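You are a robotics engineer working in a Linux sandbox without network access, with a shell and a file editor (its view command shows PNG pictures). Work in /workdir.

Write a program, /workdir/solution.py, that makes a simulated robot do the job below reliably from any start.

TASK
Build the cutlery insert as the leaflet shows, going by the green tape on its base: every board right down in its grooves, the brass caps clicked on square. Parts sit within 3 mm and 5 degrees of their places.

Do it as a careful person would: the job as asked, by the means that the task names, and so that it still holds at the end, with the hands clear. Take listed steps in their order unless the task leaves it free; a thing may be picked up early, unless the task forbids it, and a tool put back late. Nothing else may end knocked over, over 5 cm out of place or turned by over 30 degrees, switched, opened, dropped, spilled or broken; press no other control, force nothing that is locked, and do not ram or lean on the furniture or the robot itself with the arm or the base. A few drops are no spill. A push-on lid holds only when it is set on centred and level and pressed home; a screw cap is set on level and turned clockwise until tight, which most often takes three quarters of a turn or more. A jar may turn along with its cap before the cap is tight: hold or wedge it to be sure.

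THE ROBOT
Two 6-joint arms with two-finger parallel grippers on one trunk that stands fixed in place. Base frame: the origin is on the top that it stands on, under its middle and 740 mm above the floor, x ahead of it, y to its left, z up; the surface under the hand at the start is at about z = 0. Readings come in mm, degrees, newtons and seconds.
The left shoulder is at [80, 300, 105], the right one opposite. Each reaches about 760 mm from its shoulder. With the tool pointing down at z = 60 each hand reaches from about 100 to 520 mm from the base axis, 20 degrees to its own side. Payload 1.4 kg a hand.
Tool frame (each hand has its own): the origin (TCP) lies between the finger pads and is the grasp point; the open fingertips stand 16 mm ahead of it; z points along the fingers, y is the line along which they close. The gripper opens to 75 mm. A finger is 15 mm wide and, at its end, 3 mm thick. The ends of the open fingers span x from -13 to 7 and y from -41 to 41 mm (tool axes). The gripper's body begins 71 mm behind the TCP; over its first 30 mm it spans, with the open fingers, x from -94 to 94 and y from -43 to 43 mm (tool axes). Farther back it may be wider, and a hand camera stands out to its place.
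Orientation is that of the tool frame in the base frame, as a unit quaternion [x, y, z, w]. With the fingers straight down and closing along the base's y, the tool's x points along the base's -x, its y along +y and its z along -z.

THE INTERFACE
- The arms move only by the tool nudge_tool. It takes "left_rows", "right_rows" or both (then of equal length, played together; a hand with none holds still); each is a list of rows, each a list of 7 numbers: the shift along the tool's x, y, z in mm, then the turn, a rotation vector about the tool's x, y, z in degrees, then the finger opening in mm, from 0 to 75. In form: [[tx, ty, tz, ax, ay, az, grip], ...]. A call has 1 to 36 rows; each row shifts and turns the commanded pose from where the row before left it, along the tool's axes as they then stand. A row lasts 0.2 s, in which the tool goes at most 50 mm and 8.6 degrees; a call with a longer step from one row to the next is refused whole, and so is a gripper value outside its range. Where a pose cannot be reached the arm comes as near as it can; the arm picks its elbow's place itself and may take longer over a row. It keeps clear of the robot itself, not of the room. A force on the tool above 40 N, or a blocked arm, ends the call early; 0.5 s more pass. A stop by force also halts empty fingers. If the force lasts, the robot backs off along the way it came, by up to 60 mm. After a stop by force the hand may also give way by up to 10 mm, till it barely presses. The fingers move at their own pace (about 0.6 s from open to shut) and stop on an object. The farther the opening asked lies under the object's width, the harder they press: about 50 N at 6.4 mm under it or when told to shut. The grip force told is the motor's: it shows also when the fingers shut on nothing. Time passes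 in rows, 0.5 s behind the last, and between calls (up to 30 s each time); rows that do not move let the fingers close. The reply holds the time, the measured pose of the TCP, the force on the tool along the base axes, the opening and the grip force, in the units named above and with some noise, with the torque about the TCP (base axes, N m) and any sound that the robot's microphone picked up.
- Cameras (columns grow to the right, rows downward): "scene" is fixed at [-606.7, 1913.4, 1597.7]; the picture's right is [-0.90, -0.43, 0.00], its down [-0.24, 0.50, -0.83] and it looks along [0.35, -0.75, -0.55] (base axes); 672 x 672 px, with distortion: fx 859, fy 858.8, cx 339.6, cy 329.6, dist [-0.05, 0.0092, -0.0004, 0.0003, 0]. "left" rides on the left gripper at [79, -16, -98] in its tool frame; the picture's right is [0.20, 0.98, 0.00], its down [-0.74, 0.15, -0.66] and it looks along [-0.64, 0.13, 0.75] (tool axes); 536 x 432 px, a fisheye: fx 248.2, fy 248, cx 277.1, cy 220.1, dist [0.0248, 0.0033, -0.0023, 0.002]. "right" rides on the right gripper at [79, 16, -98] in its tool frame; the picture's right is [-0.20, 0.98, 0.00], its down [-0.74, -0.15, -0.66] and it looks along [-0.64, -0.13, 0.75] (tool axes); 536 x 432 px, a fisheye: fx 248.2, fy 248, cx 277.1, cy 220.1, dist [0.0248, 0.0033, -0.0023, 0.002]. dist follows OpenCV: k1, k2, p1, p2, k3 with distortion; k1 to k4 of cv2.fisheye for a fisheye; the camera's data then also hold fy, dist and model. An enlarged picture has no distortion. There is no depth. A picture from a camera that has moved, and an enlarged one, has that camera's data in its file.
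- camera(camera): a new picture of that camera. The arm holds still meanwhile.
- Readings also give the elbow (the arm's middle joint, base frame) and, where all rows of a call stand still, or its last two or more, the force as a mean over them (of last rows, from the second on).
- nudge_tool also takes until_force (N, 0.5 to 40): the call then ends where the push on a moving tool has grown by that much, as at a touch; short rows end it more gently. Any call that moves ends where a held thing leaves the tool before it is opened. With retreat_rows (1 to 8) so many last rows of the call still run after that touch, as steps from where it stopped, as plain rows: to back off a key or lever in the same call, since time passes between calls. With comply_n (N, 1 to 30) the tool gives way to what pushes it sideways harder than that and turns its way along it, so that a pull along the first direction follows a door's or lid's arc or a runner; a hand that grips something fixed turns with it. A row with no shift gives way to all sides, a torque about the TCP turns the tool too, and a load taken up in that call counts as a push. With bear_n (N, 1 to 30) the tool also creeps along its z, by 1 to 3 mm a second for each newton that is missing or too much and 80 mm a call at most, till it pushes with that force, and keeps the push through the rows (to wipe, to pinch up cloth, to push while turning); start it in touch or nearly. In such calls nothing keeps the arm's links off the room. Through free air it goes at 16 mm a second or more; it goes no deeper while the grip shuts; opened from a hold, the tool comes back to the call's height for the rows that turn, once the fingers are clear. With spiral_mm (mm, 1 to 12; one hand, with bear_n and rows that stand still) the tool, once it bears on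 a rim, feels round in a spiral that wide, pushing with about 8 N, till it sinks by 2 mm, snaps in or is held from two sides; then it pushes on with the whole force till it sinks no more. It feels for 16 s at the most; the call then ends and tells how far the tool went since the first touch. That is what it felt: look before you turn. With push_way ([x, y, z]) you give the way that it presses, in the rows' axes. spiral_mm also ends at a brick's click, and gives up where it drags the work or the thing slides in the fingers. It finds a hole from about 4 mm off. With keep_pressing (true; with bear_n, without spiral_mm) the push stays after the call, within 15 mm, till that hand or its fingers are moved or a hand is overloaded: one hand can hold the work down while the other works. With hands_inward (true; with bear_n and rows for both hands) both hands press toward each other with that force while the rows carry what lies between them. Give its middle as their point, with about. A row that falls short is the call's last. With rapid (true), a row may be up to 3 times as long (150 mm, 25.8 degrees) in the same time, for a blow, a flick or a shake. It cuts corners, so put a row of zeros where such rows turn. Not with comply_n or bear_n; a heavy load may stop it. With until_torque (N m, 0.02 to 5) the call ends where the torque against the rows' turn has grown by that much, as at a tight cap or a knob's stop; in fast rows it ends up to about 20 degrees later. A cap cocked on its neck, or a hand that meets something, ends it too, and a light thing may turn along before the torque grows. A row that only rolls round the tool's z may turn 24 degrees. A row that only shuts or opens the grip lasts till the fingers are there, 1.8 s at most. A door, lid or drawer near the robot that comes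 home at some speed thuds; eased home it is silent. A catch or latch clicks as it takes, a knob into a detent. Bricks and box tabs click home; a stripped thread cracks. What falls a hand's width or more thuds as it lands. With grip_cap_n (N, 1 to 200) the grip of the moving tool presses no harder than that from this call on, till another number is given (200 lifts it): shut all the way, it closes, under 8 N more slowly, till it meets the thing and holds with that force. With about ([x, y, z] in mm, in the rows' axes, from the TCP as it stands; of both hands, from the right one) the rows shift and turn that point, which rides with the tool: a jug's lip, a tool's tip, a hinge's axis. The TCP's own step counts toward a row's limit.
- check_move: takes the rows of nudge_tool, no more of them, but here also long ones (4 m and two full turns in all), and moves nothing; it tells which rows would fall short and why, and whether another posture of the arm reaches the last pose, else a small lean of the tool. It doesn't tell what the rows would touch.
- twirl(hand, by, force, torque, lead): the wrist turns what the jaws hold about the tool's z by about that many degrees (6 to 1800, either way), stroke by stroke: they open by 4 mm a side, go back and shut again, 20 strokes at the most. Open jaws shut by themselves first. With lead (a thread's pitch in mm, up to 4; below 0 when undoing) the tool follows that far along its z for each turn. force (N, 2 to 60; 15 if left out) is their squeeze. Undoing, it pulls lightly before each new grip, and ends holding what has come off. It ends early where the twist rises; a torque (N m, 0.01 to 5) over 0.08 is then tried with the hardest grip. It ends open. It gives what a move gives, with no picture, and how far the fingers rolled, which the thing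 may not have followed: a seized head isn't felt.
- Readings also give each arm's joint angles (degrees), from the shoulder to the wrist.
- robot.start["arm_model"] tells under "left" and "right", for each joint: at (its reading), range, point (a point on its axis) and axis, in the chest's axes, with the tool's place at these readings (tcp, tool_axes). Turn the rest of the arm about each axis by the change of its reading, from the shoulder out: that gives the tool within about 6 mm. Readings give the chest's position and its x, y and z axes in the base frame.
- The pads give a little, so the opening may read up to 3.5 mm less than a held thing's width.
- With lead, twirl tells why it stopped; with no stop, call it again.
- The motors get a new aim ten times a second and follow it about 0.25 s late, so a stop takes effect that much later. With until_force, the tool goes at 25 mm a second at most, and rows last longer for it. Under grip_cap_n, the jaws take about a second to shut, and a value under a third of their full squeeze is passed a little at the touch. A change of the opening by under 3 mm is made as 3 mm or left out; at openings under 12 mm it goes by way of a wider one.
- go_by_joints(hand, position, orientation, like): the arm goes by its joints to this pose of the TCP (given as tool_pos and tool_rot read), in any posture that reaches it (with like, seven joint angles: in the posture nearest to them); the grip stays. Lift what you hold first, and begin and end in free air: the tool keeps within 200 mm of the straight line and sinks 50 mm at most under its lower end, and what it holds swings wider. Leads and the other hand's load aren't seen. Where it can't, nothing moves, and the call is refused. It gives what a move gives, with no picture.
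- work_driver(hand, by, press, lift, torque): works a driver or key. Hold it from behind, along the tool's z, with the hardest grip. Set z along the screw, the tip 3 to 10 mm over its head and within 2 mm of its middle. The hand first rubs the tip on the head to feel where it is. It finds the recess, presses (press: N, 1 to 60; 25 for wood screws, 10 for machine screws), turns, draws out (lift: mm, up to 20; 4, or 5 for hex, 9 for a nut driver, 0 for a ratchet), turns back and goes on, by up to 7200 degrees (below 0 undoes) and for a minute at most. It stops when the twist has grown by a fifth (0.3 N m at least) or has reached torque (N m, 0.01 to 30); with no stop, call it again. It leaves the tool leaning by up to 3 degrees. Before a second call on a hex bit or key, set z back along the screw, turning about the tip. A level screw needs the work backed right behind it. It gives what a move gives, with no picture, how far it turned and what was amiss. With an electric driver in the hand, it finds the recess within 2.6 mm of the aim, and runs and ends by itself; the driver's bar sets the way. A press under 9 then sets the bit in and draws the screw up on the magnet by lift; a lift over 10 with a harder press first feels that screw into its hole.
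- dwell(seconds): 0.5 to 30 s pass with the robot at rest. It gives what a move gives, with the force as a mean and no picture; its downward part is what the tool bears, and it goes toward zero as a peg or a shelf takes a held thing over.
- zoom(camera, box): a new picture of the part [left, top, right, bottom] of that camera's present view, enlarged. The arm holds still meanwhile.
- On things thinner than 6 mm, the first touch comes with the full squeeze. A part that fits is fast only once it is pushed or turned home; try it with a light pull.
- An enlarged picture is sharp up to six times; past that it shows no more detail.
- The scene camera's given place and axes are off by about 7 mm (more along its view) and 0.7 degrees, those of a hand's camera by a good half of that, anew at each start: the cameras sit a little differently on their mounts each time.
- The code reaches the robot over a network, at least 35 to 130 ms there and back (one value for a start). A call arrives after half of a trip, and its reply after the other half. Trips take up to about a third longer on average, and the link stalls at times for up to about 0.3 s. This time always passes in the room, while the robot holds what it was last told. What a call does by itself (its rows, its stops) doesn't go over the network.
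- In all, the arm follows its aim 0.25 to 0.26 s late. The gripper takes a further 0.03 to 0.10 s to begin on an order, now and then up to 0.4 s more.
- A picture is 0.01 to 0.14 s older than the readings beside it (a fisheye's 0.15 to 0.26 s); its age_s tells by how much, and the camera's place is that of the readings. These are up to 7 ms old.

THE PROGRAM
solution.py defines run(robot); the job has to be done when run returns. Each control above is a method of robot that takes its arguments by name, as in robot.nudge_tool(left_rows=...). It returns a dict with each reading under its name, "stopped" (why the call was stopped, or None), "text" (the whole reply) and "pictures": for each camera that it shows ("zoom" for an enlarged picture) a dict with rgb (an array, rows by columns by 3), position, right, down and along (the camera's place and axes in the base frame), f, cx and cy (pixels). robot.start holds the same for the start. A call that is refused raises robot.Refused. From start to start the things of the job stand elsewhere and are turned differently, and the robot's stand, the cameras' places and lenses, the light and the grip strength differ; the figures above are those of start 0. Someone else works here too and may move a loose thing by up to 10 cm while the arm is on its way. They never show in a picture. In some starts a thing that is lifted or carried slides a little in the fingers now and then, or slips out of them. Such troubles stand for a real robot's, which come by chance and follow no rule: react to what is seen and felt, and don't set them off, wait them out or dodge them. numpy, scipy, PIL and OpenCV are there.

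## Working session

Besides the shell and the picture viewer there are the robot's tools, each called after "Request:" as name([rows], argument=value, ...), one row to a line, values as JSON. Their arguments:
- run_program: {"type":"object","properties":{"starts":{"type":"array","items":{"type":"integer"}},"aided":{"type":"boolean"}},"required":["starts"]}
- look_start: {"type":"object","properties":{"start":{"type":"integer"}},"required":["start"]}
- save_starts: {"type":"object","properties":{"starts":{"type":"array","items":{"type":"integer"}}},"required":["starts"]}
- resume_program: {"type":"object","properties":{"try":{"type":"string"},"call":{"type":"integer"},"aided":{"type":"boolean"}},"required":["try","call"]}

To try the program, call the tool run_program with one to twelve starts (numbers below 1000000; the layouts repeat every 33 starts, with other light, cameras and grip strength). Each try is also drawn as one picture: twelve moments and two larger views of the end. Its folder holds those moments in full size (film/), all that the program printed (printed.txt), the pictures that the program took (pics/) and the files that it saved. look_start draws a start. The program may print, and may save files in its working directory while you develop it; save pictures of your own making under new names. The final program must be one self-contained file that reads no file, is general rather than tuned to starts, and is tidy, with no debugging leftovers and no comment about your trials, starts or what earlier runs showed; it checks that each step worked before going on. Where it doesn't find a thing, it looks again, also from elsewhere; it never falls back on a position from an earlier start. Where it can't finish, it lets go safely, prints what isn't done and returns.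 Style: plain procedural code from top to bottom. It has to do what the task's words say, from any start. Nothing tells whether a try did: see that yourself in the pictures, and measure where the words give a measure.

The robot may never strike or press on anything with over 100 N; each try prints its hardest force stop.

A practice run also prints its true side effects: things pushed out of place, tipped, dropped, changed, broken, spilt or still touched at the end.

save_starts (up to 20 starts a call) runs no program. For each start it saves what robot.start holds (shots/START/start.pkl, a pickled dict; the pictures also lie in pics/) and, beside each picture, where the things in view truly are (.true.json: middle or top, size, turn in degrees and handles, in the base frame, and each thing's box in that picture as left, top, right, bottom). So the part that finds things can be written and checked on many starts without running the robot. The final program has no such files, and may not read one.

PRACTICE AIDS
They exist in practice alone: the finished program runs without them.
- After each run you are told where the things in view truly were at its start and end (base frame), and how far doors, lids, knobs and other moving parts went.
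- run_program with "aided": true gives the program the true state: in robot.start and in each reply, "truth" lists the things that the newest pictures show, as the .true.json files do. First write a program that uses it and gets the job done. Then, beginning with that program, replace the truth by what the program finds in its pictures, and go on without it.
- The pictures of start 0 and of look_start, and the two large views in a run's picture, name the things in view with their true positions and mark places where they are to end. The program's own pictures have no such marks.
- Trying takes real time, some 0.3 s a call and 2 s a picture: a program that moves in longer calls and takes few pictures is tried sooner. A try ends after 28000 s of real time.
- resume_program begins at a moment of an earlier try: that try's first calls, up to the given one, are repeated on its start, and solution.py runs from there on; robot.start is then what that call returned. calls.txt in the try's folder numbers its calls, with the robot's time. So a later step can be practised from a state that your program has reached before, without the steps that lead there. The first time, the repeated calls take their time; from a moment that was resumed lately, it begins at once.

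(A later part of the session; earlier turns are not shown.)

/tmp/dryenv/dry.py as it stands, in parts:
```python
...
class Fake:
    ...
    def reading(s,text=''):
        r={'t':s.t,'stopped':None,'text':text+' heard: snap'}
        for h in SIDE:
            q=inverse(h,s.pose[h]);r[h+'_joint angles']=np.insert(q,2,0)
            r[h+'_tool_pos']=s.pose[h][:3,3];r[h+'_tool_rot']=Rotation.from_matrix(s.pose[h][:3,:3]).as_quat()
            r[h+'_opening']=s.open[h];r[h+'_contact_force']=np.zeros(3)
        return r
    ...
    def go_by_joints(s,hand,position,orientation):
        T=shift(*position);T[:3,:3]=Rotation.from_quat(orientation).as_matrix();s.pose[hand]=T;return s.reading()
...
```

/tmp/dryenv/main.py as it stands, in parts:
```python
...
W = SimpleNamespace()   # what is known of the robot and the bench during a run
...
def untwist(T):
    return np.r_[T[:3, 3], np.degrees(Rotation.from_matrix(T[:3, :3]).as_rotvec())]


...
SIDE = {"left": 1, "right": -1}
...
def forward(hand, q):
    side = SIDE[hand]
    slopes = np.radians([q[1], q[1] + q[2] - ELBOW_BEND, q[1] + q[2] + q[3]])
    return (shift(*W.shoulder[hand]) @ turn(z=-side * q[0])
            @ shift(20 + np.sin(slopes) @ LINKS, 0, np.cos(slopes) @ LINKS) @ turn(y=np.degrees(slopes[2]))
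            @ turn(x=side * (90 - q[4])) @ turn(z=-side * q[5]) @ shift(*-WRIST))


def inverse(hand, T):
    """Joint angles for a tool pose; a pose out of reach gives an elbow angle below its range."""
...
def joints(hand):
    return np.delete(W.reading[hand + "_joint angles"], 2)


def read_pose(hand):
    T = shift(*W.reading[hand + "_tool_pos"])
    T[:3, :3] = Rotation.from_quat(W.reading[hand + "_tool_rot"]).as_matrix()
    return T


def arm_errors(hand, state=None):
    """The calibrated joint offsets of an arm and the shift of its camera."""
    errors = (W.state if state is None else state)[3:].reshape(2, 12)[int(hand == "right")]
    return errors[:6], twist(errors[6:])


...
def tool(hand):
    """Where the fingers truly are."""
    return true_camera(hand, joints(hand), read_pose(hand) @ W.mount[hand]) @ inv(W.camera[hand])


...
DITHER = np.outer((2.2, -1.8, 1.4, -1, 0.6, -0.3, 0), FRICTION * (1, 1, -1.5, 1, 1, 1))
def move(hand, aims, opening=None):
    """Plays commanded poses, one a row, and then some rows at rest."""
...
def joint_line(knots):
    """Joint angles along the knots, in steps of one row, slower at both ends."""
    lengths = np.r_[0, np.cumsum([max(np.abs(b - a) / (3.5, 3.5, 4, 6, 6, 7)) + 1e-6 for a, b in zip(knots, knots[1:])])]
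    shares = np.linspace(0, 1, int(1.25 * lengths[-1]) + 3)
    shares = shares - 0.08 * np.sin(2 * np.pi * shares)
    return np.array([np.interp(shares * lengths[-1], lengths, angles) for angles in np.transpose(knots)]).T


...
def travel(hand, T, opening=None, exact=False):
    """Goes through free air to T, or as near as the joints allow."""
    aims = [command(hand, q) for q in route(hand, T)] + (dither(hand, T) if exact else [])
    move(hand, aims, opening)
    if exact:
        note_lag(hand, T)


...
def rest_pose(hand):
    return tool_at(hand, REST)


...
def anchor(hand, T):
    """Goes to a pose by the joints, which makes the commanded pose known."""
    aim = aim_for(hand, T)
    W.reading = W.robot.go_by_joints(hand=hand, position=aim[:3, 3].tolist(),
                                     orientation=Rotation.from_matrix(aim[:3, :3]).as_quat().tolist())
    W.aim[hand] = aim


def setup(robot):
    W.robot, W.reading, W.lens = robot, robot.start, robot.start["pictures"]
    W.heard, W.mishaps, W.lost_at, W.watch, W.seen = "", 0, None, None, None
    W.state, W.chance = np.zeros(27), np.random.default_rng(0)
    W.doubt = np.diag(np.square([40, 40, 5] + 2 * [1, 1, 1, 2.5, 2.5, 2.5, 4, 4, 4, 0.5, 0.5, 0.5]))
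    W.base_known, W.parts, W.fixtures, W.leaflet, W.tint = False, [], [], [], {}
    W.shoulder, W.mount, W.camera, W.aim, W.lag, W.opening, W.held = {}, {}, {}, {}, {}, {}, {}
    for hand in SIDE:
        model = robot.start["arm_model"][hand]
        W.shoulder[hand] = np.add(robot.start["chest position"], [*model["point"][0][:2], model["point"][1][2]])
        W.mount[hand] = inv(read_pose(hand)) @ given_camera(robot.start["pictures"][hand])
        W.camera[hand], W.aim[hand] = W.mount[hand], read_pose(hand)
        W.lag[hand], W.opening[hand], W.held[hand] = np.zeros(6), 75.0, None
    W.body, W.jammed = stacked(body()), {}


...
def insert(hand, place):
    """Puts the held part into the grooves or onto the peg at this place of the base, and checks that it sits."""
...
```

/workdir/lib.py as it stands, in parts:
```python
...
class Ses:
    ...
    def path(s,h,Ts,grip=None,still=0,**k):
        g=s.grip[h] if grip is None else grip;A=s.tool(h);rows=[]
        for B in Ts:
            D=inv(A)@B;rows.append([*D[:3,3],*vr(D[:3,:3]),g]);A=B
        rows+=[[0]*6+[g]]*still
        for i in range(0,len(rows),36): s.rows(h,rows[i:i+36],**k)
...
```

```bash
cd /workdir; cat sm.sh lg.sh; ./sm.sh 035_start38 | cut -c1-170 | tail -32; cat /tmp/dry2.txt /tmp/dry3.txt /tmp/dry4.txt | grep -E "FAIL|<|Error" | cut -c1-330; wc -l /tmp/dry?.txt
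```

```text
#!/bin/sh
# sm.sh run : one line per move
./lg.sh $1 "plan|RETRY|TROUBLE|STOP|check |search|fallen|ASTRAY|lift|put down|meeting|press |room" 400 | awk '
/ plan /{if(l)print l, m; l=$0; sub(/grip \[[^]]*\]/,"",l); gsub(/\.[0-9]+/,"",l); m=""; r=99; next}
/ room /{if($3<r)r=$3; next}
/ press /{p=$3; s=($0~/snap/); next}
/ check /{c=$0; sub(/.*check/,"",c); m=m " |room " int(r) (p?" P" p (s?"snap":"NOSNAP"):"") c; p=""; next}
{m=m "\n      " substr($0,1,150)} END{print l, m}'
#!/bin/sh
# lg.sh run pattern : compact log
awk '/checkpoint/{f=1} f' /workdir/runs/$1/log.txt | sed 's/ sd \[[^]]*\]//; s/  */ /g; s/\[ /[/g; s/ \]/]/g' | grep -E "$2" | cut -c1-${3:-190}
434 plan short wall [301 412 51] left  -6 lean 0 to [0. 40. 58.] 60 cost 2 115 
485 plan short wall [334 98 58.] left  -6 lean 0 to [0. 188. 58.] 180 cost 5 7  |room 25 [0.12 0.38 0.7] 0.87 true [340, 238, 33] y-180.0 t0
536 plan divider [392 574. 45] left  -6 lean 0 to [0. 0. 54.] 0 cost 3 5  |room 26 [0.47 0.34 0.91] 0.84 true [340, 50, 31] y180.0 t0
594 plan divider [382 -466 44] right  -6 lean 0 to [0. -94. 54.] 0 cost 4 6  |room 21 [0.5 0.97 0.36] 0.68 true [339, -44, 31] y0.0 t0
657 plan divider [93 -47 44] left  -6 lean -16 to [0. 94. 54.] 180 cost 37 8  |room 22 [0.16 0.31 0.56] 0.80 true [340, 144, 31] y180.0 t0
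726 plan slat [393 -334 48] right  -6 lean 0 to [-60. -47. 54.] -90 cost 9 7  |room 16 [0.63 0.58 1.09] 0.90 true [279, 3, 31] y90.0 t0
788 plan slat [437 -332 48] right  -14 lean 0 to [60. -47. 54.] -90 cost 7 11  |room 21 [0.28 0.45 0.83] 0.90 true [400, 3, 31] y90.0 t0
842 plan slat [306 -336 48] right  -26 lean 0 to [60. 47. 54.] -90 cost 9 16  |room 22 [0.07 0.5 0.25] 0.89 true [400, 97, 31] y90.0 t0
897 plan slat [482 -330 47] right  -6 lean 0 to [0. -47. 54.] -90 cost 4 124  |room 17 [0.47 0.62 0.21] 0.86 true [340, 3, 31] y90.0 t0
954 plan slat [336 12 54.] left  -6 lean 0 to [60. 141. 54.] -90 cost 8 7  |room 19 [0.88 0.44 0.37] 0.89 true [400, 192, 31] y90.0 t0
1016 plan slat [351 -334 48] right  -6 lean 0 to [0. -141. 54.] -90 cost 3 7  |room 16 [0.56 0.55 0.53] 0.85 true [340, -90, 31] y90.0 t0
1076 plan slat [219 -339 47] right  -6 lean 0 to [-60. -141. 54.] -90 cost 7 7  |room 16 [0.14 0.31 0.18] 0.91 true [280, -91, 31] y90.0 t0
1129 plan slat [264 -339 49] right  -6 lean 0 to [60. -141. 54.] -90 cost 2 8  |room 15 [2.29 0.64 0.3] 0.46 true [400, -91, 31] y90.0 t0
1180 plan cap [479 474 11] left  -6 lean 0 to [-128. 188. 70.] -90 cost 7 15  |room 2 P16snap [0.48 0.14 1.] 0.89 true [212, 238, 65] y-90.0 t0
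1250 plan cap [514 -181 11] right  -6 lean 0 to [-128. -188. 70.] 90 cost 10 15 
      1277 TROUBLE a cap is no longer to be seen below the fingers
1282 plan cap [593 -271 11] right  -18 lean 0 to [-128. -188. 70.] 180 cost 10 19  |room 0 P16snap [0.27 0.31 0.64] 0.78 true -
1335 plan cap [618 438 11] left  -27 lean 0 to [128. 188. 70.] 0 cost 10 24 
      1356 ASTRAY [48.77 12.24 31.89 -3.13 9.27 1.33]
      1361 ASTRAY [46.57 27.12 8.35 -3.92 9.23 2.22]
      1362 TROUBLE a cap is no longer to be seen below the fingers
      1365 STOP stopped in row 5 (left hand): the arm was blocked (hand on something outside); the commanded pose is now the measured one [] [-10.1 64.9 27.
      1365 TROUBLE stopped in row 5 (left hand): the arm was blocked (hand on something outside); the commanded pose is now the measured one
      1371 TROUBLE neither hand can bring a cap to its place
      1405 TROUBLE neither hand can bring a cap to its place
      1438 TROUBLE neither hand can bring a cap to its place
      1470 STOP stopped in row 5 (left hand): the arm was blocked; the commanded pose is now the measured one [] [-9.7 61.9 25.9 73.6 98.7 20.3] [564.5 418.
      1470 TROUBLE stopped in row 5 (left hand): the arm was blocked; the commanded pose is now the measured one
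      1475 TROUBLE neither hand can bring a cap to its place
      1509 TROUBLE neither hand can bring a cap to its place
      1543 TROUBLE neither hand can bring a cap to its place
      1576 TROUBLE neither hand can bring a cap to its place
11 ok 38s loL loR shL* shL shL* shR diL diR diR slR slR slR slR slR slR slR caL caL caR caR <no free way for the right hand>* caR
18 ok 52s loL loL* loR shL* shL shL* shR diL diR diR-24 <no free way for the right hand>* diR slR slR slR slR slR slR slR caL caR caR caL
  20 /tmp/dry2.txt
  20 /tmp/dry3.txt
  20 /tmp/dry4.txt
  60 total
```

```bash
cd /workdir; ./lg.sh 035_start38 "" 210 | awk '$1>=1250 && $1<=1372' | cut -c1-210
```

```text
1250 [364] base left share 0.82 n 864 [-1.54 -0.16 -0.36 0.07 0.29 -0.21] [(0.82), (0.82)]
1250 [365] base scene share 0.81 n 1739 [0.12 -0.02 -0.05 -0. -0. -0.02] [(0.81)]
1250 [366] part cap share 0.94 n 145 0.94 [0.48 0.11 0.95 0.14 0.07 0.01]
1250 check [0.48 0.14 1.] 0.89 true [212, 238, 65] y-90.0 t0
1250 checkpoint 792 real 2133
1250 plan cap [514.59 -181.75 11.72] right grip [0. 0. -7.54] -6.00 lean 0 to [-128. -188. 70.] 90.00 cost 10.93 15.58
1273 [367] part cap share 0.93 n 104 0.93 [0.51 1.64 -2.95 0.21 0.33 -4.28]
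1273 [368] part cap share 0.93 n 105 0.93 [0.35 -1.74 -3.42 0. 0.37 -0.78]
1277 [369] part cap share 0.00 n 0 0.00 [-0.02 -0.01 0.01 -0. 0. -0.]
1277 [370] part cap share 0.03 n 2 0.03 [0.14 -0.19 -0.04 -0.01 -0. -0.01]
1277 [371] part cap share 0.00 n 0 0.00 [-0.03 -0. -0. 0. 0. -0.]
1277 [372] part cap share 0.00 n 0 0.00 [-0.04 0.01 -0.01 0. 0. -0.]
1277 TROUBLE a cap is no longer to be seen below the fingers
1282 plan cap [593.27 -271.3 11.77] right grip [0. 0. -6.62] -18.00 lean 0 to [-128. -188. 70.] 180.00 cost 10.01 19.51
1290 [373] part cap share 1.00 n 116 1.00 [1.85 -2.77 -2.32 0.16 -0.29 -2.33]
1290 [374] part cap share 0.97 n 112 0.97 [0.48 -2.91 -3.2 0.02 -0.25 0.45]
1294 [375] part cap share 0.97 n 129 0.97 [0.52 0.42 -0.69 0.07 0.25 -0.65]
1294 [376] part cap share 0.99 n 131 0.99 [0.5 -1.89 -1.28 -0.8 0.65 -0.99]
1297 down [2.01 -0.23 1.27 0.47 0.38 -0.12] F [-2.2 -0.3 -0.6] 48.20 
1298 shut [0.84 0.18 1.32 0.22 0.22 0.07] F [-0.6 -0.2 0.5] 27.20 
1301 [377] held cap share 0.86 n 24 0.86 [-0.07 0.9 0.55 -1.06 0.12 0.06] [(0.89)]
1310 [378] base right share 0.81 n 761 [1.09 -1.49 -1.92 -0.16 0.37 -0.15] [(0.81), (0.81)]
1310 [379] base scene share 0.84 n 1741 [-0.01 0.03 -0. -0.02 -0. -0.02] [(0.84)]
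1310 [380] held cap share 0.97 n 48 0.97 [-0.76 0.93 0.88 1.32 0.04 -0.07] [(1.07)]
1310 feet [-1.34 -1.02 58.81 -1.5 -0.87 59.36] pose [-1.4 -1.21 59.08 1.24 0.11 0.32] true -
1310 room -0.04 31.39
1314 [381] base right share 0.78 n 617 [0.73 -1.75 -1.57 -0.19 0.33 -0.12] [(0.77), (0.77), (0.78)]
1314 [382] base scene share 0.81 n 1679 [-0. 0.02 -0.05 -0.01 -0.01 0.] [(0.81)]
1314 [383] held cap share 1.00 n 49 1.00 [0.13 -0.41 -0.2 0.06 0.06 0.01] [(1.12)]
1314 feet [-1.26 -1.83 16.37 -1.21 -1.88 16.29] pose [-1.21 -1.85 16.33 -0.04 0.11 -0.1] true -
1314 room 0.47 31.19
1318 [384] base right share 0.76 n 576 [0.84 -1.33 -1.43 -0.14 0.31 -0.14] [(0.76), (0.75), (0.75), (0.75)]
1318 [385] base scene share 0.81 n 1672 [0.01 -0. -0.01 -0. -0.01 -0.01] [(0.81)]
1318 [386] held cap share 1.00 n 49 1.00 [-0.3 0.25 0.08 0.28 0.09 -0.] [(1.12)]
1318 feet [0.72 0.48 15.15 0.72 0.47 15.42] pose [0.68 0.4 15.28 0.34 -0.2 -0.01] true -
1318 room 0.28 31.37
1324 felt [-3.79 -0.81 -7.87 0.16 -0.45 0.1] F [0.2 0.3 9.1] 26.90 
1324 [387] base right share 0.76 n 494 [1.08 -1.34 -2.11 -0.18 0.3 -0.21] [(0.76), (0.76), (0.77)]
1324 [388] base scene share 0.82 n 1681 [0.01 0.01 0. 0.01 -0. -0.01] [(0.82)]
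1324 [389] held cap share 1.00 n 49 1.00 [-0.04 -0.1 -0.21 -0. 0.03 0.] [(1.12)]
1324 feet [-0.93 -1.24 1.24 -0.9 -1.27 0.93] pose [-0.88 -1.15 1.08 -0.5 0.15 -0.07] true -
1326 press 8 [-1.1 -0.41 -0.67 0.14 -0.02 -0.06] F [-1.6 0.3 8.7] 26.90 
1328 press 12 [-0.31 -0.94 -0.85 0.15 -0.18 0.02] F [0.3 0.2 10.7] 26.90 
1329 press 16 [0.28 -0.43 0.38 0.22 0.39 0.01] F [-0.7 -0.3 14.5] 27.20 snap
1335 [390] base right share 0.82 n 835 [0.8 -1.11 -1.68 -0.16 0.27 -0.1] [(0.82), (0.82)]
1335 [391] base scene share 0.84 n 1710 [0.02 0.01 0.01 -0.02 -0.01 0.] [(0.84)]
1335 [392] part cap share 0.86 n 150 0.86 [-0.22 -0.27 0.56 0.2 -0.11 0.17]
1335 check [0.27 0.31 0.64] 0.78 true -
1335 checkpoint 840 real 2282
1335 plan cap [618.83 438.32 11.34] left grip [0. 0. -5.92] -27.00 lean 0 to [128. 188. 70.] 0.00 cost 10.35 24.20
1356 ASTRAY [48.77 12.24 31.89 -3.13 9.27 1.33]
1357 [393] part cap share 0.34 n 13 0.34 [-7.25 -7.1 -1.42 -0.14 0.06 0.97]
1357 [394] part cap share 0.33 n 10 0.33 [-0.53 -0.57 -0.9 -0.09 -0.01 0.3]
1357 [395] part cap share 0.29 n 7 0.29 [2.36 -7.17 0.67 -0.13 0.02 1.9]
1357 [396] part cap share 0.46 n 17 0.46 [1.11 -6.79 -0.25 -0.27 0.05 0.75]
1361 ASTRAY [46.57 27.12 8.35 -3.92 9.23 2.22]
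1362 [397] part cap share 0.00 n 0 0.00 [0.01 0.01 0.01 0. -0. 0.]
1362 [398] part cap share 0.26 n 20 0.26 [0.26 0.6 1.8 0.09 -0.04 1.57]
1362 [399] part cap share 0.07 n 9 0.07 [1.39 0.04 3.14 -0.17 -0.14 0.05]
1362 [400] part cap share 0.00 n 0 0.00 [-0. 0.02 0. 0. 0. 0.]
1362 TROUBLE a cap is no longer to be seen below the fingers
1365 STOP stopped in row 5 (left hand): the arm was blocked (hand on something outside); the commanded pose is now the measured one [] [-10.1 64.9 27.2 64.8 98.4 20.5] [593.31 427.86 19.74] 47.90
1365 TROUBLE stopped in row 5 (left hand): the arm was blocked (hand on something outside); the commanded pose is now the measured one
1371 TROUBLE neither hand can bring a cap to its place
```

View /workdir/runs/035_start38/film.png

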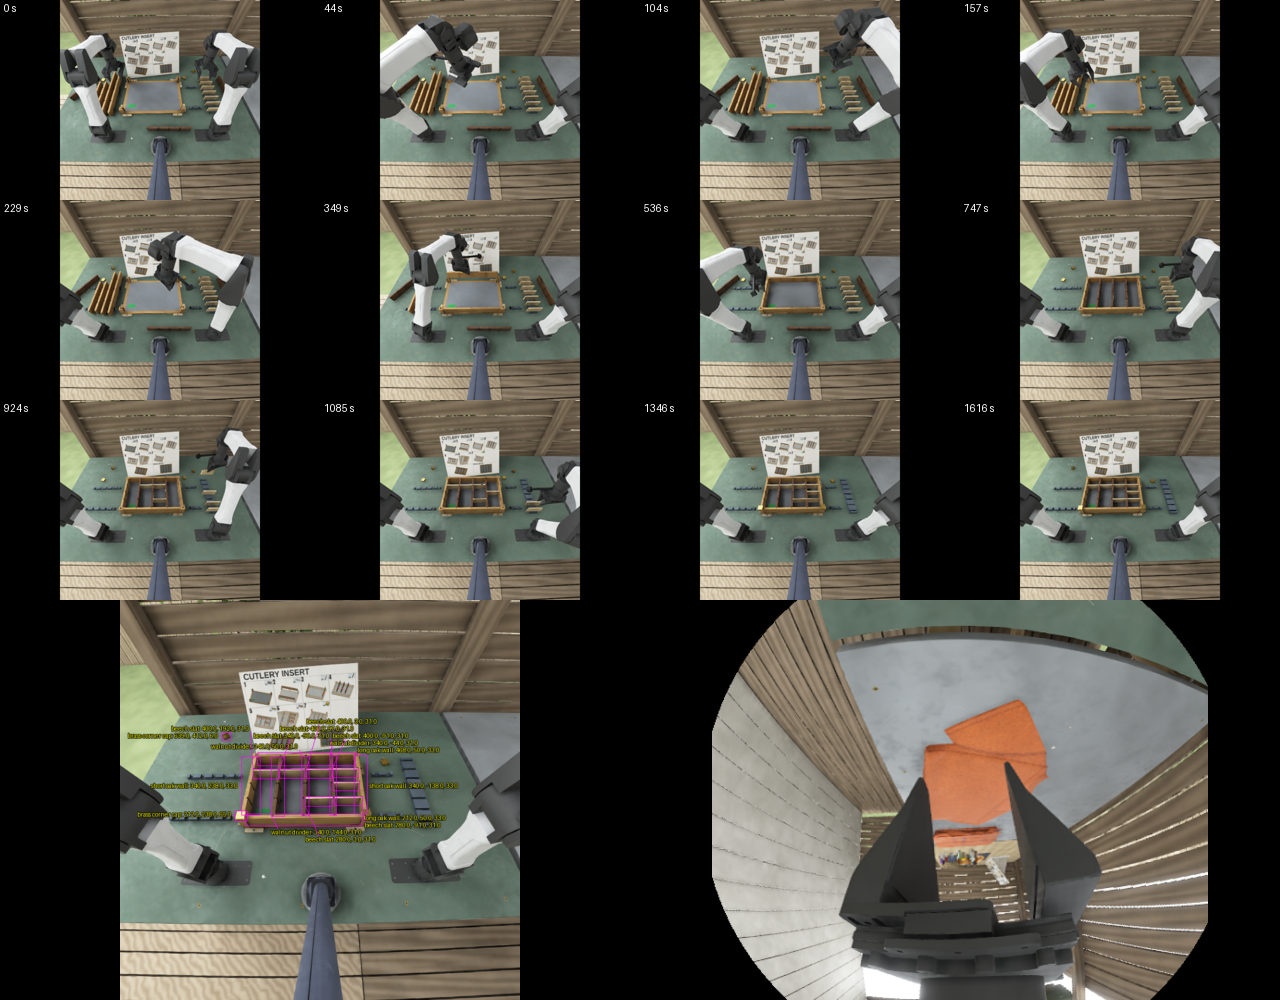

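```bash
cd /workdir; cat > /tmp/g1.py <<'E'
import sys; sys.path.insert(0,'/workdir')
import main as M,os,numpy as np,glob,pickle,dev,cv2
from main import *
os.chdir('/tmp/o');ims=[]
for t,h in ((1273,'right'),(1277,'right'),(1356,'left'),(1357,'left'),(1361,'left'),(1362,'left')):
    f='/workdir/runs/035_start38/dump/lookat%d.pkl'%t
    if not os.path.exists(f): continue
    V,TR,d=pickle.load(open(f,'rb'));vars(W).update(d)
    print(t,'joints',joints(h),'aim',inverse(h,W.aim[h]),'lag',W.lag[h],'off',arm_errors(h)[0],'tool',tool(h)[:3,3],'F',W.reading[h+'_contact_force'])
    ims.append(V[0].rgb[...,::-1])
cv2.imwrite('/tmp/m.png',np.hstack(ims))
E
python /tmp/g1.py; ls runs/035_start38/dump | tail -5; grep -n "" runs/035_start38/calls.txt | sed -n '838,856p'
```

```text
1273 joints [ 9.7 50.2 39.5 86.6 96.5 91.8] aim [ 9.59 50.4  38.17 87.6  96.22 91.75] lag [-0.03  0.14 -1.04  0.89 -0.24 -0.05] off [ 2.34  0.2   0.26 -1.88  0.09 -2.86] tool [ 534.01 -175.76   89.81] F [0.7, -0.3, -0.2]
1277 joints [ 9.7 48.3 51.7 81.8 96.1 96.1] aim [ 9.71 48.54 50.84 82.53 96.04 96.27] lag [-0.    0.13 -0.84  0.71 -0.1   0.1 ] off [ 2.34  0.2   0.26 -1.88  0.09 -2.86] tool [ 514.54 -178.05   50.58] F [0.1, 0.1, -0.4]
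1357 joints [-11.1  63.8  27.8  70.2  98.1  18.5] aim [-10.4   62.51  18.    69.57  97.99  19.08] lag [0. 0. 0. 0. 0. 0.] off [-2.11  0.69 -0.29  3.67  0.24 -1.52] tool [567.22 431.75  23.13] F [2.6, 0.6, 0.1]
1362 joints [-9.9 65.9 21.6 62.8 98.4 20.1] aim [-9.8  64.49 23.85 61.89 98.33 20.42] lag [0. 0. 0. 0. 0. 0.] off [-2.11  0.69 -0.29  3.67  0.24 -1.52] tool [618.32 430.78  41.34] F [-3.0, 1.3, 0.1]
lookat913.pkl
lookat917.pkl
lookat980.pkl
lookat983.pkl
survey.pkl
838:838 1334.7 s zoom
839:839 1334.8 s zoom
840:840 1335.5 s zoom
841:841 1345.5 s nudge_tool
842:842 1348.3 s nudge_tool
843:843 1356.2 s nudge_tool
844:844 1357.0 s go_by_joints
845:845 1357.1 s zoom
846:846 1357.2 s zoom
847:847 1361.3 s nudge_tool
848:848 1362.3 s go_by_joints
849:849 1362.4 s zoom
850:850 1362.6 s zoom
851:851 1364.6 s nudge_tool
852:852 1366.7 s nudge_tool
853:853 1369.7 s nudge_tool
854:854 1370.5 s go_by_joints
855:855 1371.3 s go_by_joints
856:856 1403.0 s nudge_tool
```

View /tmp/m.png

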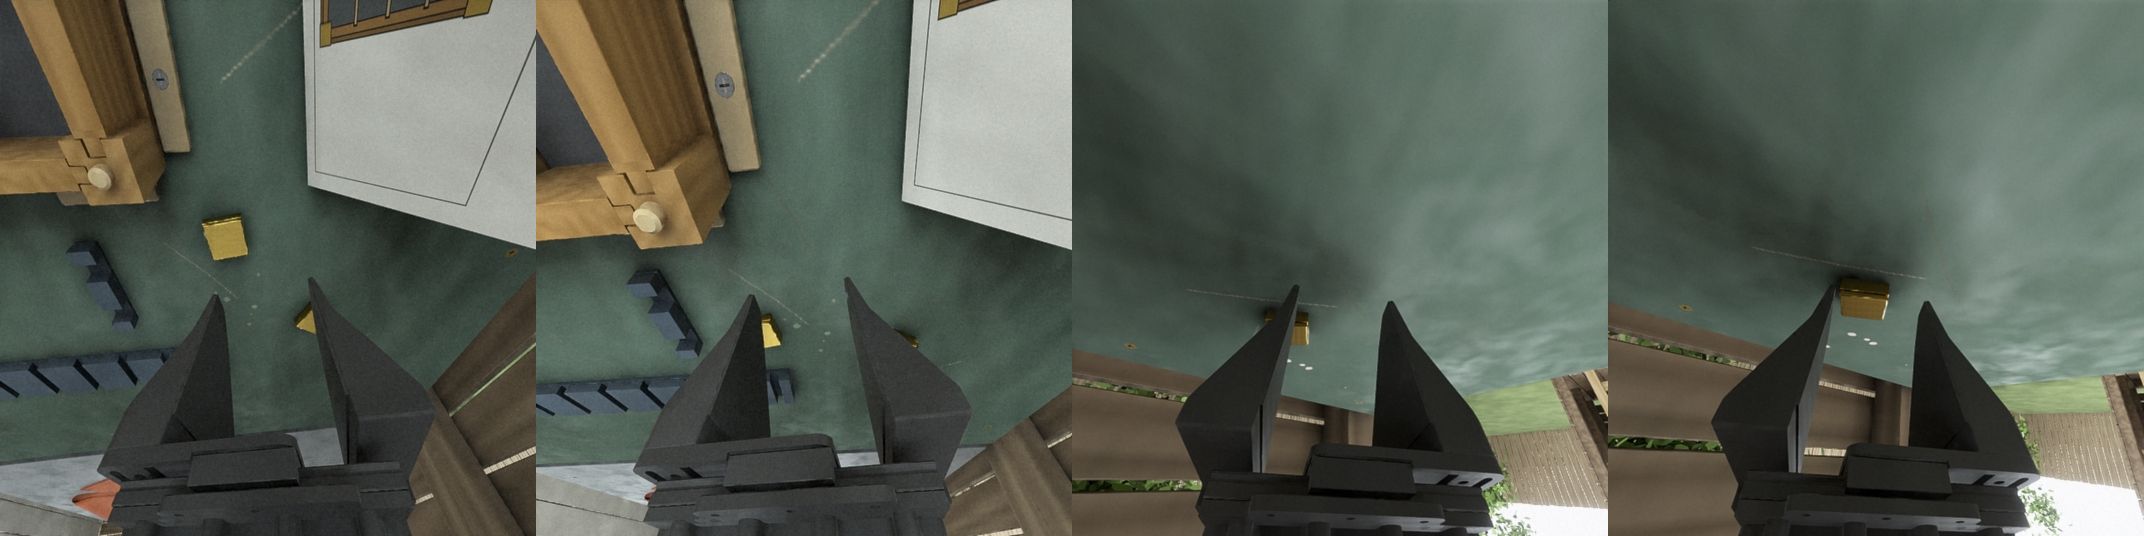

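```bash
cd /workdir; cat > solution.py <<'E'
import sys; sys.path.insert(0,'/workdir')
import main,dev
from main import *
def show(tag,h):
    print(tag,'aim',inverse(h,W.aim[h]),'joints',joints(h),'d',untwist(inv(W.aim[h])@read_pose(h)), W.reading['stopped'], W.reading['text'][:110].replace('\n','|'))
def run(robot):
    setup(robot)
    for hand in SIDE:
        travel(hand,rest_pose(hand)); anchor(hand,rest_pose(hand))
    h='left'
    def Q(e,up=48): return np.array([-10.4,up-0.49*(e-18),e,69.6-0.51*(e-18),98,19])
    def go(qs):
        try: move(h,[forward(h,q) for q in qs])
        except Trouble as t: print('T',t)
    go(joint_line([joints(h),Q(40,35),Q(40)]));show('40',h)
    for e in (30,26,24,22,20,18,20,24,30):
        go([Q(e)]);show('row %d'%e,h)
    for e in (24,22,20,18,30,18):
        aim=forward(h,Q(e))
        W.reading=robot.go_by_joints(hand=h,position=aim[:3,3].tolist(),orientation=Rotation.from_matrix(aim[:3,:3]).as_quat().tolist());W.aim[h]=aim;show('gbj %d'%e,h)
        move(h,[]);show('  wait',h)
    go([Q(30)]);show('row 30',h)
    go([Q(24)]+[Q(18)+s for s in DITHER]);show('dither 18',h)
    go([Q(30)]);show('row 30',h)
    print(robot.start['arm_model']['left'])
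E
```

```text
(no output)
```

Request:
run_program(starts=[38], aided=true)

```text
start 38: the program ran to its end; ended at 53 s after 29 calls; force stops 0; side effects: none; picture: runs/036_start38/film.png
truly, at the start (base frame, mm): long oak wall middle [365.0, 312.0, 29.0], turned 0.0 degrees; short oak wall middle [320.0, 398.0, 29.0], turned 0.0 degrees; long oak wall middle [365.0, 355.0, 29.0], turned 0.0 degrees; short oak wall middle [320.0, 441.0, 29.0], turned 0.0 degrees; walnut divider middle [413.0, 559.0, 23.0], turned -31.0 degrees; walnut divider middle [95.0, -50.0, 23.0], turned 89.0 degrees; walnut divider middle [370.0, -474.0, 23.0], turned 6.0 degrees; beech slat middle [210.0, -345.0, 27.0], turned -90.0 degrees; beech slat middle [254.0, -345.0, 27.0], turned -90.0 degrees; beech slat middle [298.0, -345.0, 27.0], turned -90.0 degrees; beech slat middle [342.0, -345.0, 27.0], turned -90.0 degrees; beech slat middle [386.0, -345.0, 27.0], turned -90.0 degrees; beech slat middle [430.0, -345.0, 27.0], turned -90.0 degrees; beech slat middle [474.0, -345.0, 27.0], turned -90.0 degrees; brass corner cap middle [499.0, 456.0, 6.0], turned 72.0 degrees; brass corner cap middle [639.0, 412.0, 6.0], turned -144.0 degrees
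truly, at the end (base frame, mm): long oak wall middle [365.0, 312.0, 29.0], turned 0.0 degrees; short oak wall middle [320.0, 398.0, 29.0], turned 0.0 degrees; long oak wall middle [365.0, 355.0, 29.0], turned 0.0 degrees; short oak wall middle [320.0, 441.0, 29.0], turned 0.0 degrees; walnut divider middle [413.0, 559.0, 23.0], turned -31.0 degrees; walnut divider middle [95.0, -50.0, 23.0], turned 89.0 degrees; walnut divider middle [370.0, -474.0, 23.0], turned 6.0 degrees; beech slat middle [210.0, -345.0, 27.0], turned -90.0 degrees; beech slat middle [254.0, -345.0, 27.0], turned -90.0 degrees; beech slat middle [298.0, -345.0, 27.0], turned -90.0 degrees; beech slat middle [342.0, -345.0, 27.0], turned -90.0 degrees; beech slat middle [386.0, -345.0, 27.0], turned -90.0 degrees; beech slat middle [430.0, -345.0, 27.0], turned -90.0 degrees; beech slat middle [474.0, -345.0, 27.0], turned -90.0 degrees; brass corner cap middle [499.0, 456.0, 6.0], turned 72.0 degrees; brass corner cap middle [639.0, 412.0, 6.0], turned -144.0 degrees
, 0.884, 0.035, 0.386]|left_contact_force: [
gbj 30 aim [-10.4   42.12  30.    63.48  98.    19.  ] joints [-10.4  42.7  30.1  64.2  98.   19. ] d [ 6.31  1.64  4.67 -0.44  1.25  0.09] None t: 44.5|left_tool_pos: [598.6, 408.1, 224.1]|left_tool_rot: [-0.261, 0.891, 0.037, 0.37]|left_contact_force: [
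  wait aim [-10.4   42.12  30.    63.48  98.    19.  ] joints [-10.4  43.3  29.8  64.4  98.   19. ] d [ 8.52  2.03  7.81 -0.58  1.85  0.18] None t: 45.9|left_tool_pos: [599.2, 408.3, 220.3]|left_tool_rot: [-0.261, 0.893, 0.037, 0.365]|left_contact_force: 
gbj 18 aim [-10.4  48.   18.   69.6  98.   19. ] joints [-10.4  45.4  22.2  66.4  98.   19. ] d [-6.16 -1.09 -4.23  0.48 -1.56 -0.29] None t: 46.9|left_tool_pos: [605.0, 409.5, 242.4]|left_tool_rot: [-0.26, 0.881, 0.035, 0.394]|left_contact_force: [
  wait aim [-10.4  48.   18.   69.6  98.   19. ] joints [-10.4  44.9  22.5  66.4  98.   19. ] d [-7.11 -1.31 -7.36  0.61 -1.64 -0.34] None t: 48.3|left_tool_pos: [603.6, 408.9, 245.3]|left_tool_rot: [-0.26, 0.881, 0.034, 0.395]|left_contact_force: [
row 30 aim [-10.4   42.12  30.    63.48  98.    19.  ] joints [-10.4  44.3  29.2  64.7  98.   19. ] d [11.79  1.83 13.12 -0.82  2.42  0.3 ] None t: 49.5|left_tool_pos: [600.9, 408.1, 214.3]|left_tool_rot: [-0.261, 0.895, 0.038, 0.36]|left_contact_force: [
dither 18 aim [-10.4  48.   18.   69.6  98.   19. ] joints [-10.4  47.8  22.7  69.3  98.2  19.1] d [19.56  5.21 14.16 -1.51  3.73  0.5 ] None t: 52.1|left_tool_pos: [599.2, 408.6, 210.7]|left_tool_rot: [-0.262, 0.899, 0.041, 0.348]|left_contact_force: 
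row 30 aim [-10.4   42.12  30.    63.48  98.    19.  ] joints [-10.4  45.   28.5  65.9  98.2  19. ] d [16.37  3.68 15.76 -1.32  3.41  0.41] None t: 53.4|left_tool_pos: [599.1, 408.4, 209.0]|left_tool_rot: [-0.262, 0.898, 0.04, 0.351]|left_contact_force: [
{'at': [0.45, 25.57, 0.0, 76.83, 78.31, 89.74, 0.43], 'range': [[-148.0, 173.0], [-88.0, 118.0], [0.0, 0.0], [2.0, 175.0], [-88.0, 88.0], [2.0, 178.0], [-118.0, 118.0]], 'point': [[60.0, 300.0, -40.9], [80.0, 299.8, 0.0], [80.0, 299.8, 0.0], [194.0, 298.9, 238.2], [446.1, 296.9, 244.1], [484.7, 296.7, 169.7], [444.8, 296.8, 134.8]], 'axis': [[0.0, 0.0, -1.0], [0.0079, 1.0, 0.0], [0.0, 0.0, 0.0], [0.0079, 1.0, 0.0], [0.0079, 1.0, 0.0], [0.9999, -0.0079, -0.0125], [0.0125, 0.0044, 0.9999]], 'slides': [False, False, False, False, False, False, False], 'tcp': [399.1, 296.3, 4.4], 'tool_axes': [[-0.9999, 0.0004, 0.0125], [0.0003, 1.0, -0.0044], [-0.0125, -0.0044, -0.9999]]}
```

```bash
cd /workdir; cut -c1-175 runs/036_start38/printed.txt | sed 's/None t.*//; s/  */ /g' | head -24
```

```text
40 aim [-10.4 37.22 40. 58.38 98. 19. ] joints [-10.5 37.1 40.2 58.2 98. 19. ] d [-0.42 0.56 0.02 0.01 -0.06 -0.04] 
row 30 aim [-10.4 42.12 30. 63.48 98. 19. ] joints [-10.4 40.9 32.4 61.9 98. 19. ] d [-0.2 0.37 -0. 0.1 -0.4 -0.08] 
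row 26 aim [-10.4 44.08 26. 65.52 98. 19. ] joints [-10.4 42.6 29.1 63.5 98. 19. ] d [-0.22 0.1 0.06 0.06 -0.4 -0.19] 
row 24 aim [-10.4 45.06 24. 66.54 98. 19. ] joints [-10.4 43.4 27.1 64.5 98. 19. ] d [-1.41 0.25 -1. 0.16 -0.61 -0.09] 
row 22 aim [-10.4 46.04 22. 67.56 98. 19. ] joints [-10.4 44.5 24.7 65.6 98. 19. ] d [-2.27 -0.16 -1.85 0.19 -0.75 -0.13] 
row 20 aim [-10.4 47.02 20. 68.58 98. 19. ] joints [-10.4 44.5 24.7 65.6 98. 19. ] d [-1.7 -0.05 -1.94 0.19 -0.75 -0.13] 
row 18 aim [-10.4 48. 18. 69.6 98. 19. ] joints [-10.4 45.3 23.2 66.5 98. 19. ] d [-1.46 0.14 -0.87 0.16 -0.61 -0.09] 
row 20 aim [-10.4 47.02 20. 68.58 98. 19. ] joints [-10.4 45.7 22.6 66.9 98. 19. ] d [-0.85 -0.47 -0.29 0.2 -0.37 -0.13] 
row 24 aim [-10.4 45.06 24. 66.54 98. 19. ] joints [-10.4 45.2 24.8 66.4 98. 19. ] d [ 3.85 1.15 3.98 -0.18 0.79 0.08] 
row 30 aim [-10.4 42.12 30. 63.48 98. 19. ] joints [-10.4 42.4 29.9 63.8 98. 19. ] d [ 1.83 0.48 1.1 -0.07 0.34 0.03] 
gbj 24 aim [-10.4 45.06 24. 66.54 98. 19. ] joints [-10.4 43.4 27.1 64.5 98. 19. ] d [-1.29 -0.18 -0.9 0.16 -0.61 -0.09] 
 wait aim [-10.4 45.06 24. 66.54 98. 19. ] joints [-10.4 43.4 27. 64.5 98. 19. ] d [-1.69 -0.29 -1.19 0.29 -0.72 -0.17] 
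gbj 22 aim [-10.4 46.04 22. 67.56 98. 19. ] joints [-10.4 44.4 25.2 65.5 98. 19. ] d [-0.53 0.02 -0.34 0.2 -0.37 -0.13] 
 wait aim [-10.4 46.04 22. 67.56 98. 19. ] joints [-10.4 44.5 25.2 65.5 98. 19. ] d [-0.73 -0.05 -0.42 0.13 -0.51 -0.09] 
gbj 20 aim [-10.4 47.02 20. 68.58 98. 19. ] joints [-10.4 45.2 23.5 66.3 98. 19. ] d [-1.37 -0.2 -0.54 0.16 -0.65 -0.12] 
 wait aim [-10.4 47.02 20. 68.58 98. 19. ] joints [-10.4 45.2 23.4 66.3 98. 19. ] d [-1.51 -0.22 -0.68 0.16 -0.65 -0.12] 
gbj 18 aim [-10.4 48. 18. 69.6 98. 19. ] joints [-10.4 45.2 23.4 66.3 98. 19. ] d [-1.25 -0.15 -0.75 0.16 -0.65 -0.12] 
 wait aim [-10.4 48. 18. 69.6 98. 19. ] joints [-10.4 45.2 23.4 66.3 98. 19. ] d [-1.32 -0.16 -0.82 0.26 -0.62 -0.17] 
gbj 30 aim [-10.4 42.12 30. 63.48 98. 19. ] joints [-10.4 42.7 30.1 64.2 98. 19. ] d [ 6.31 1.64 4.67 -0.44 1.25 0.09] 
 wait aim [-10.4 42.12 30. 63.48 98. 19. ] joints [-10.4 43.3 29.8 64.4 98. 19. ] d [ 8.52 2.03 7.81 -0.58 1.85 0.18] 
gbj 18 aim [-10.4 48. 18. 69.6 98. 19. ] joints [-10.4 45.4 22.2 66.4 98. 19. ] d [-6.16 -1.09 -4.23 0.48 -1.56 -0.29] 
 wait aim [-10.4 48. 18. 69.6 98. 19. ] joints [-10.4 44.9 22.5 66.4 98. 19. ] d [-7.11 -1.31 -7.36 0.61 -1.64 -0.34] 
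row 30 aim [-10.4 42.12 30. 63.48 98. 19. ] joints [-10.4 44.3 29.2 64.7 98. 19. ] d [11.79 1.83 13.12 -0.82 2.42 0.3 ] 
dither 18 aim [-10.4 48. 18. 69.6 98. 19. ] joints [-10.4 47.8 22.7 69.3 98.2 19.1] d [19.56 5.21 14.16 -1.51 3.73 0.5 ] 
```

```bash
cd /workdir; ./sm.sh 035_start43 | cut -c1-170 | tail -32 | head -22;  ./lg.sh 035_start43 "" 200 | grep -A22 " lift " | tail -48 | head -26
```

```text
642 plan short wall [335 116 59] left  -6 lean 0 to [0. 188. 58.] 180 cost 5 8  |room 26 [0.1 0.28 0.4] 0.79 true [340, 238, 33] y180.0 t0
709 plan divider [242 563 45] left  -6 lean 0 to [0. 94. 54.] 180 cost 2 5  |room 21 [0.6 0.65 1.66] 0.66 true [340, 144, 31] y0.0 t0
760 plan divider [287 -212 52] right  -14 lean 0 to [0. 0. 54.] 0 cost 7 9  |room 23 [0.57 0.19 0.04] 0.49 true [339, 50, 31] y180.0 t0
825 plan divider [230 -176 50] right  -6 lean 0 to [0. -94. 54.] 0 cost 12 10  |room 23 [0.65 0.52 0.16] 0.58 true [340, -44, 31] y-180.0 t0
880 plan slat [400 -333 48] right  -6 lean 0 to [-60. -47. 54.] -90 cost 9 8  |room 17 [1.36 0.71 1.03] 0.92 true [279, 3, 31] y90.0 t0
933 plan slat [313 -335 48] right  -18 lean 0 to [60. -47. 54.] -90 cost 8 11  |room 23 [0.65 0.35 0.66] 0.85 true [399, 3, 31] y90.0 t0
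990 plan slat [489 -330 48] right  -26 lean 0 to [60. 47. 54.] -90 cost 8 19  |room 22 [0.32 0.41 0.45] 0.92 true [399, 97, 31] y90.0 t0
1050 plan slat [267 -340 49] right  -10 lean 0 to [0. -47. 54.] -90 cost 6 124  |room 19 [0.65 0.36 0.79] 0.87 true [339, 3, 31] y90.0 t0
1105 plan slat [339 8 54.] left  -22 lean 0 to [60. 141. 54.] -90 cost 7 12  |room 19 [0.36 0.59 0.32] 0.90 true [399, 191, 31] y90.0 t0
1170 plan slat [220 -340 49] right  -6 lean 0 to [0. -141. 54.] -90 cost 4 7 
      1200 STOP stopped in row 8 (right hand): the held thing left the tool; the commanded pose is now the measured one [] [-10.9 -12.1 113.9 78.4 90.5 41.6
      1200 TROUBLE stopped in row 8 (right hand): the held thing left the tool; the commanded pose is now the measured one
      1203 search ['slat'] [254.78 -310.73 136.2] 5
      1312 fallen slat [199.61 -214.77 3.] [-0. -1. -0.] 101.89
      1312 lift 156.69 right [205.09 -240.75 18.21 -112.42 -138.57 -1.96] [-0. -1. -0.] 0
      1332 TROUBLE the fingers did not get down beside a slat
      1338 lift 163.12 right [204.12 -238.26 18.68 -111.76 -138.17 -1.31] [-0. -1. -0.] 0
      1352 TROUBLE the fingers did not get down beside a slat
      1358 lift 165.62 right [203.43 -236.04 19.01 110.58 136.83 -6.48] [-0. -1. -0.] 0
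      1371 TROUBLE the fingers did not get down beside a slat
      1378 lift 171.62 right [203.09 -235.25 19.22 108.3 134.16 -10.35] [-0. -1. -0.] 0
      1391 TROUBLE the fingers did not get down beside a slat
1362 [404] part slat share 0.97 n 176 0.94 [-0.22 -0.02 0.14 -0.12 -0.05 0.86]
1365 [405] part slat share 0.82 n 150 0.89 [-0.12 0.21 0.04 0.09 0.01 -0.62]
1368 down [-0.63 0.26 -13.21 -0.03 0.05 -0.45] F [-3.5 -2.9 17.] 65.50 
1369 down [-1.12 0.32 -17.93 0.12 0.37 -0.14] F [-3.6 -3.3 22.1] 65.50 
1371 down [-1.93 -0.85 -21.85 0.12 0.37 -0.31] F [-6.4 -4.8 28.4] 65.20 
1371 TROUBLE the fingers did not get down beside a slat
1378 lift 171.62 right [203.09 -235.25 19.22 108.3 134.16 -10.35] [-0. -1. -0.] 0
1381 [406] part slat share 0.84 n 152 0.85 [-0.63 -0.26 -0.03 0.05 0.1 -0.07]
1384 [407] part slat share 0.84 n 155 0.78 [0.9 0.05 -0.23 -0.01 -0.09 0.07]
1387 down [-2.42 -0.59 -12.82 -0.14 -0.25 0.15] F [-3.3 -2.6 17.] 65.70 
1389 down [-3.47 -0.47 -17.45 -0.26 0.12 -0.18] F [-3.7 -3.2 21.7] 65.50 
1391 down [-4.03 -1.21 -21.35 -0.22 -0.34 -0.1] F [-5.9 -5. 28.2] 65.40 
1391 TROUBLE the fingers did not get down beside a slat
1397 lift 170.77 right [203.99 -238.2 18.76 -111.88 -138.34 -1.] [-0. -1. -0.] 0
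1402 [408] part slat share 1.00 n 179 1.00 [-0.1 -0.29 0.59 0.04 -0. -0.35]
1405 [409] part slat share 1.00 n 183 1.00 [0.27 0.25 -0.15 0.03 -0.07 0.12]
1408 down [0.01 0.77 -13.5 -0.16 0.16 -0.35] F [-4.3 -2.8 17.5] 65.50 
1410 down [0.5 0.68 -17.87 -0. 0.18 -0.44] F [-6. -6. 26.6] 65.40 
1411 down [0.74 -0.99 -21.51 0.14 0.36 -0.28] F [-7. -8.4 28.6] 65.20 
1411 TROUBLE the fingers did not get down beside a slat
1418 lift 168.87 right [203.57 -238.14 18.67 -111.65 -138.24 -1.14] [-0. -1. -0.] 0
1421 [410] part slat share 1.00 n 179 1.00 [-0.62 0.02 0.1 -0.07 0.18 -0.14]
1425 [411] part slat share 1.00 n 183 1.00 [0.67 0.01 -0.38 0.02 -0.21 0.08]
1428 down [0.83 -0.06 -13.34 0.1 0.07 0.08] F [-4.6 -5.4 18.] 65.50 
1429 down [0.51 0.06 -18.29 -0.04 0.35 -0.42] F [-2.4 -4.2 16.9] 65.50 
1431 down [0.5 -1.04 -21.87 0.12 0.21 -0.25] F [-7.4 -7. 29.4] 65.20 
```

```bash
cd /workdir; python - <<'E'
import cv2,numpy as np
ims=[cv2.imread('/workdir/runs/035_start43/ov/%03d.jpg'%i) for i in (408,409)]
cv2.imwrite('/tmp/m.png',np.hstack(ims))
E
```

```text
(no output)
```

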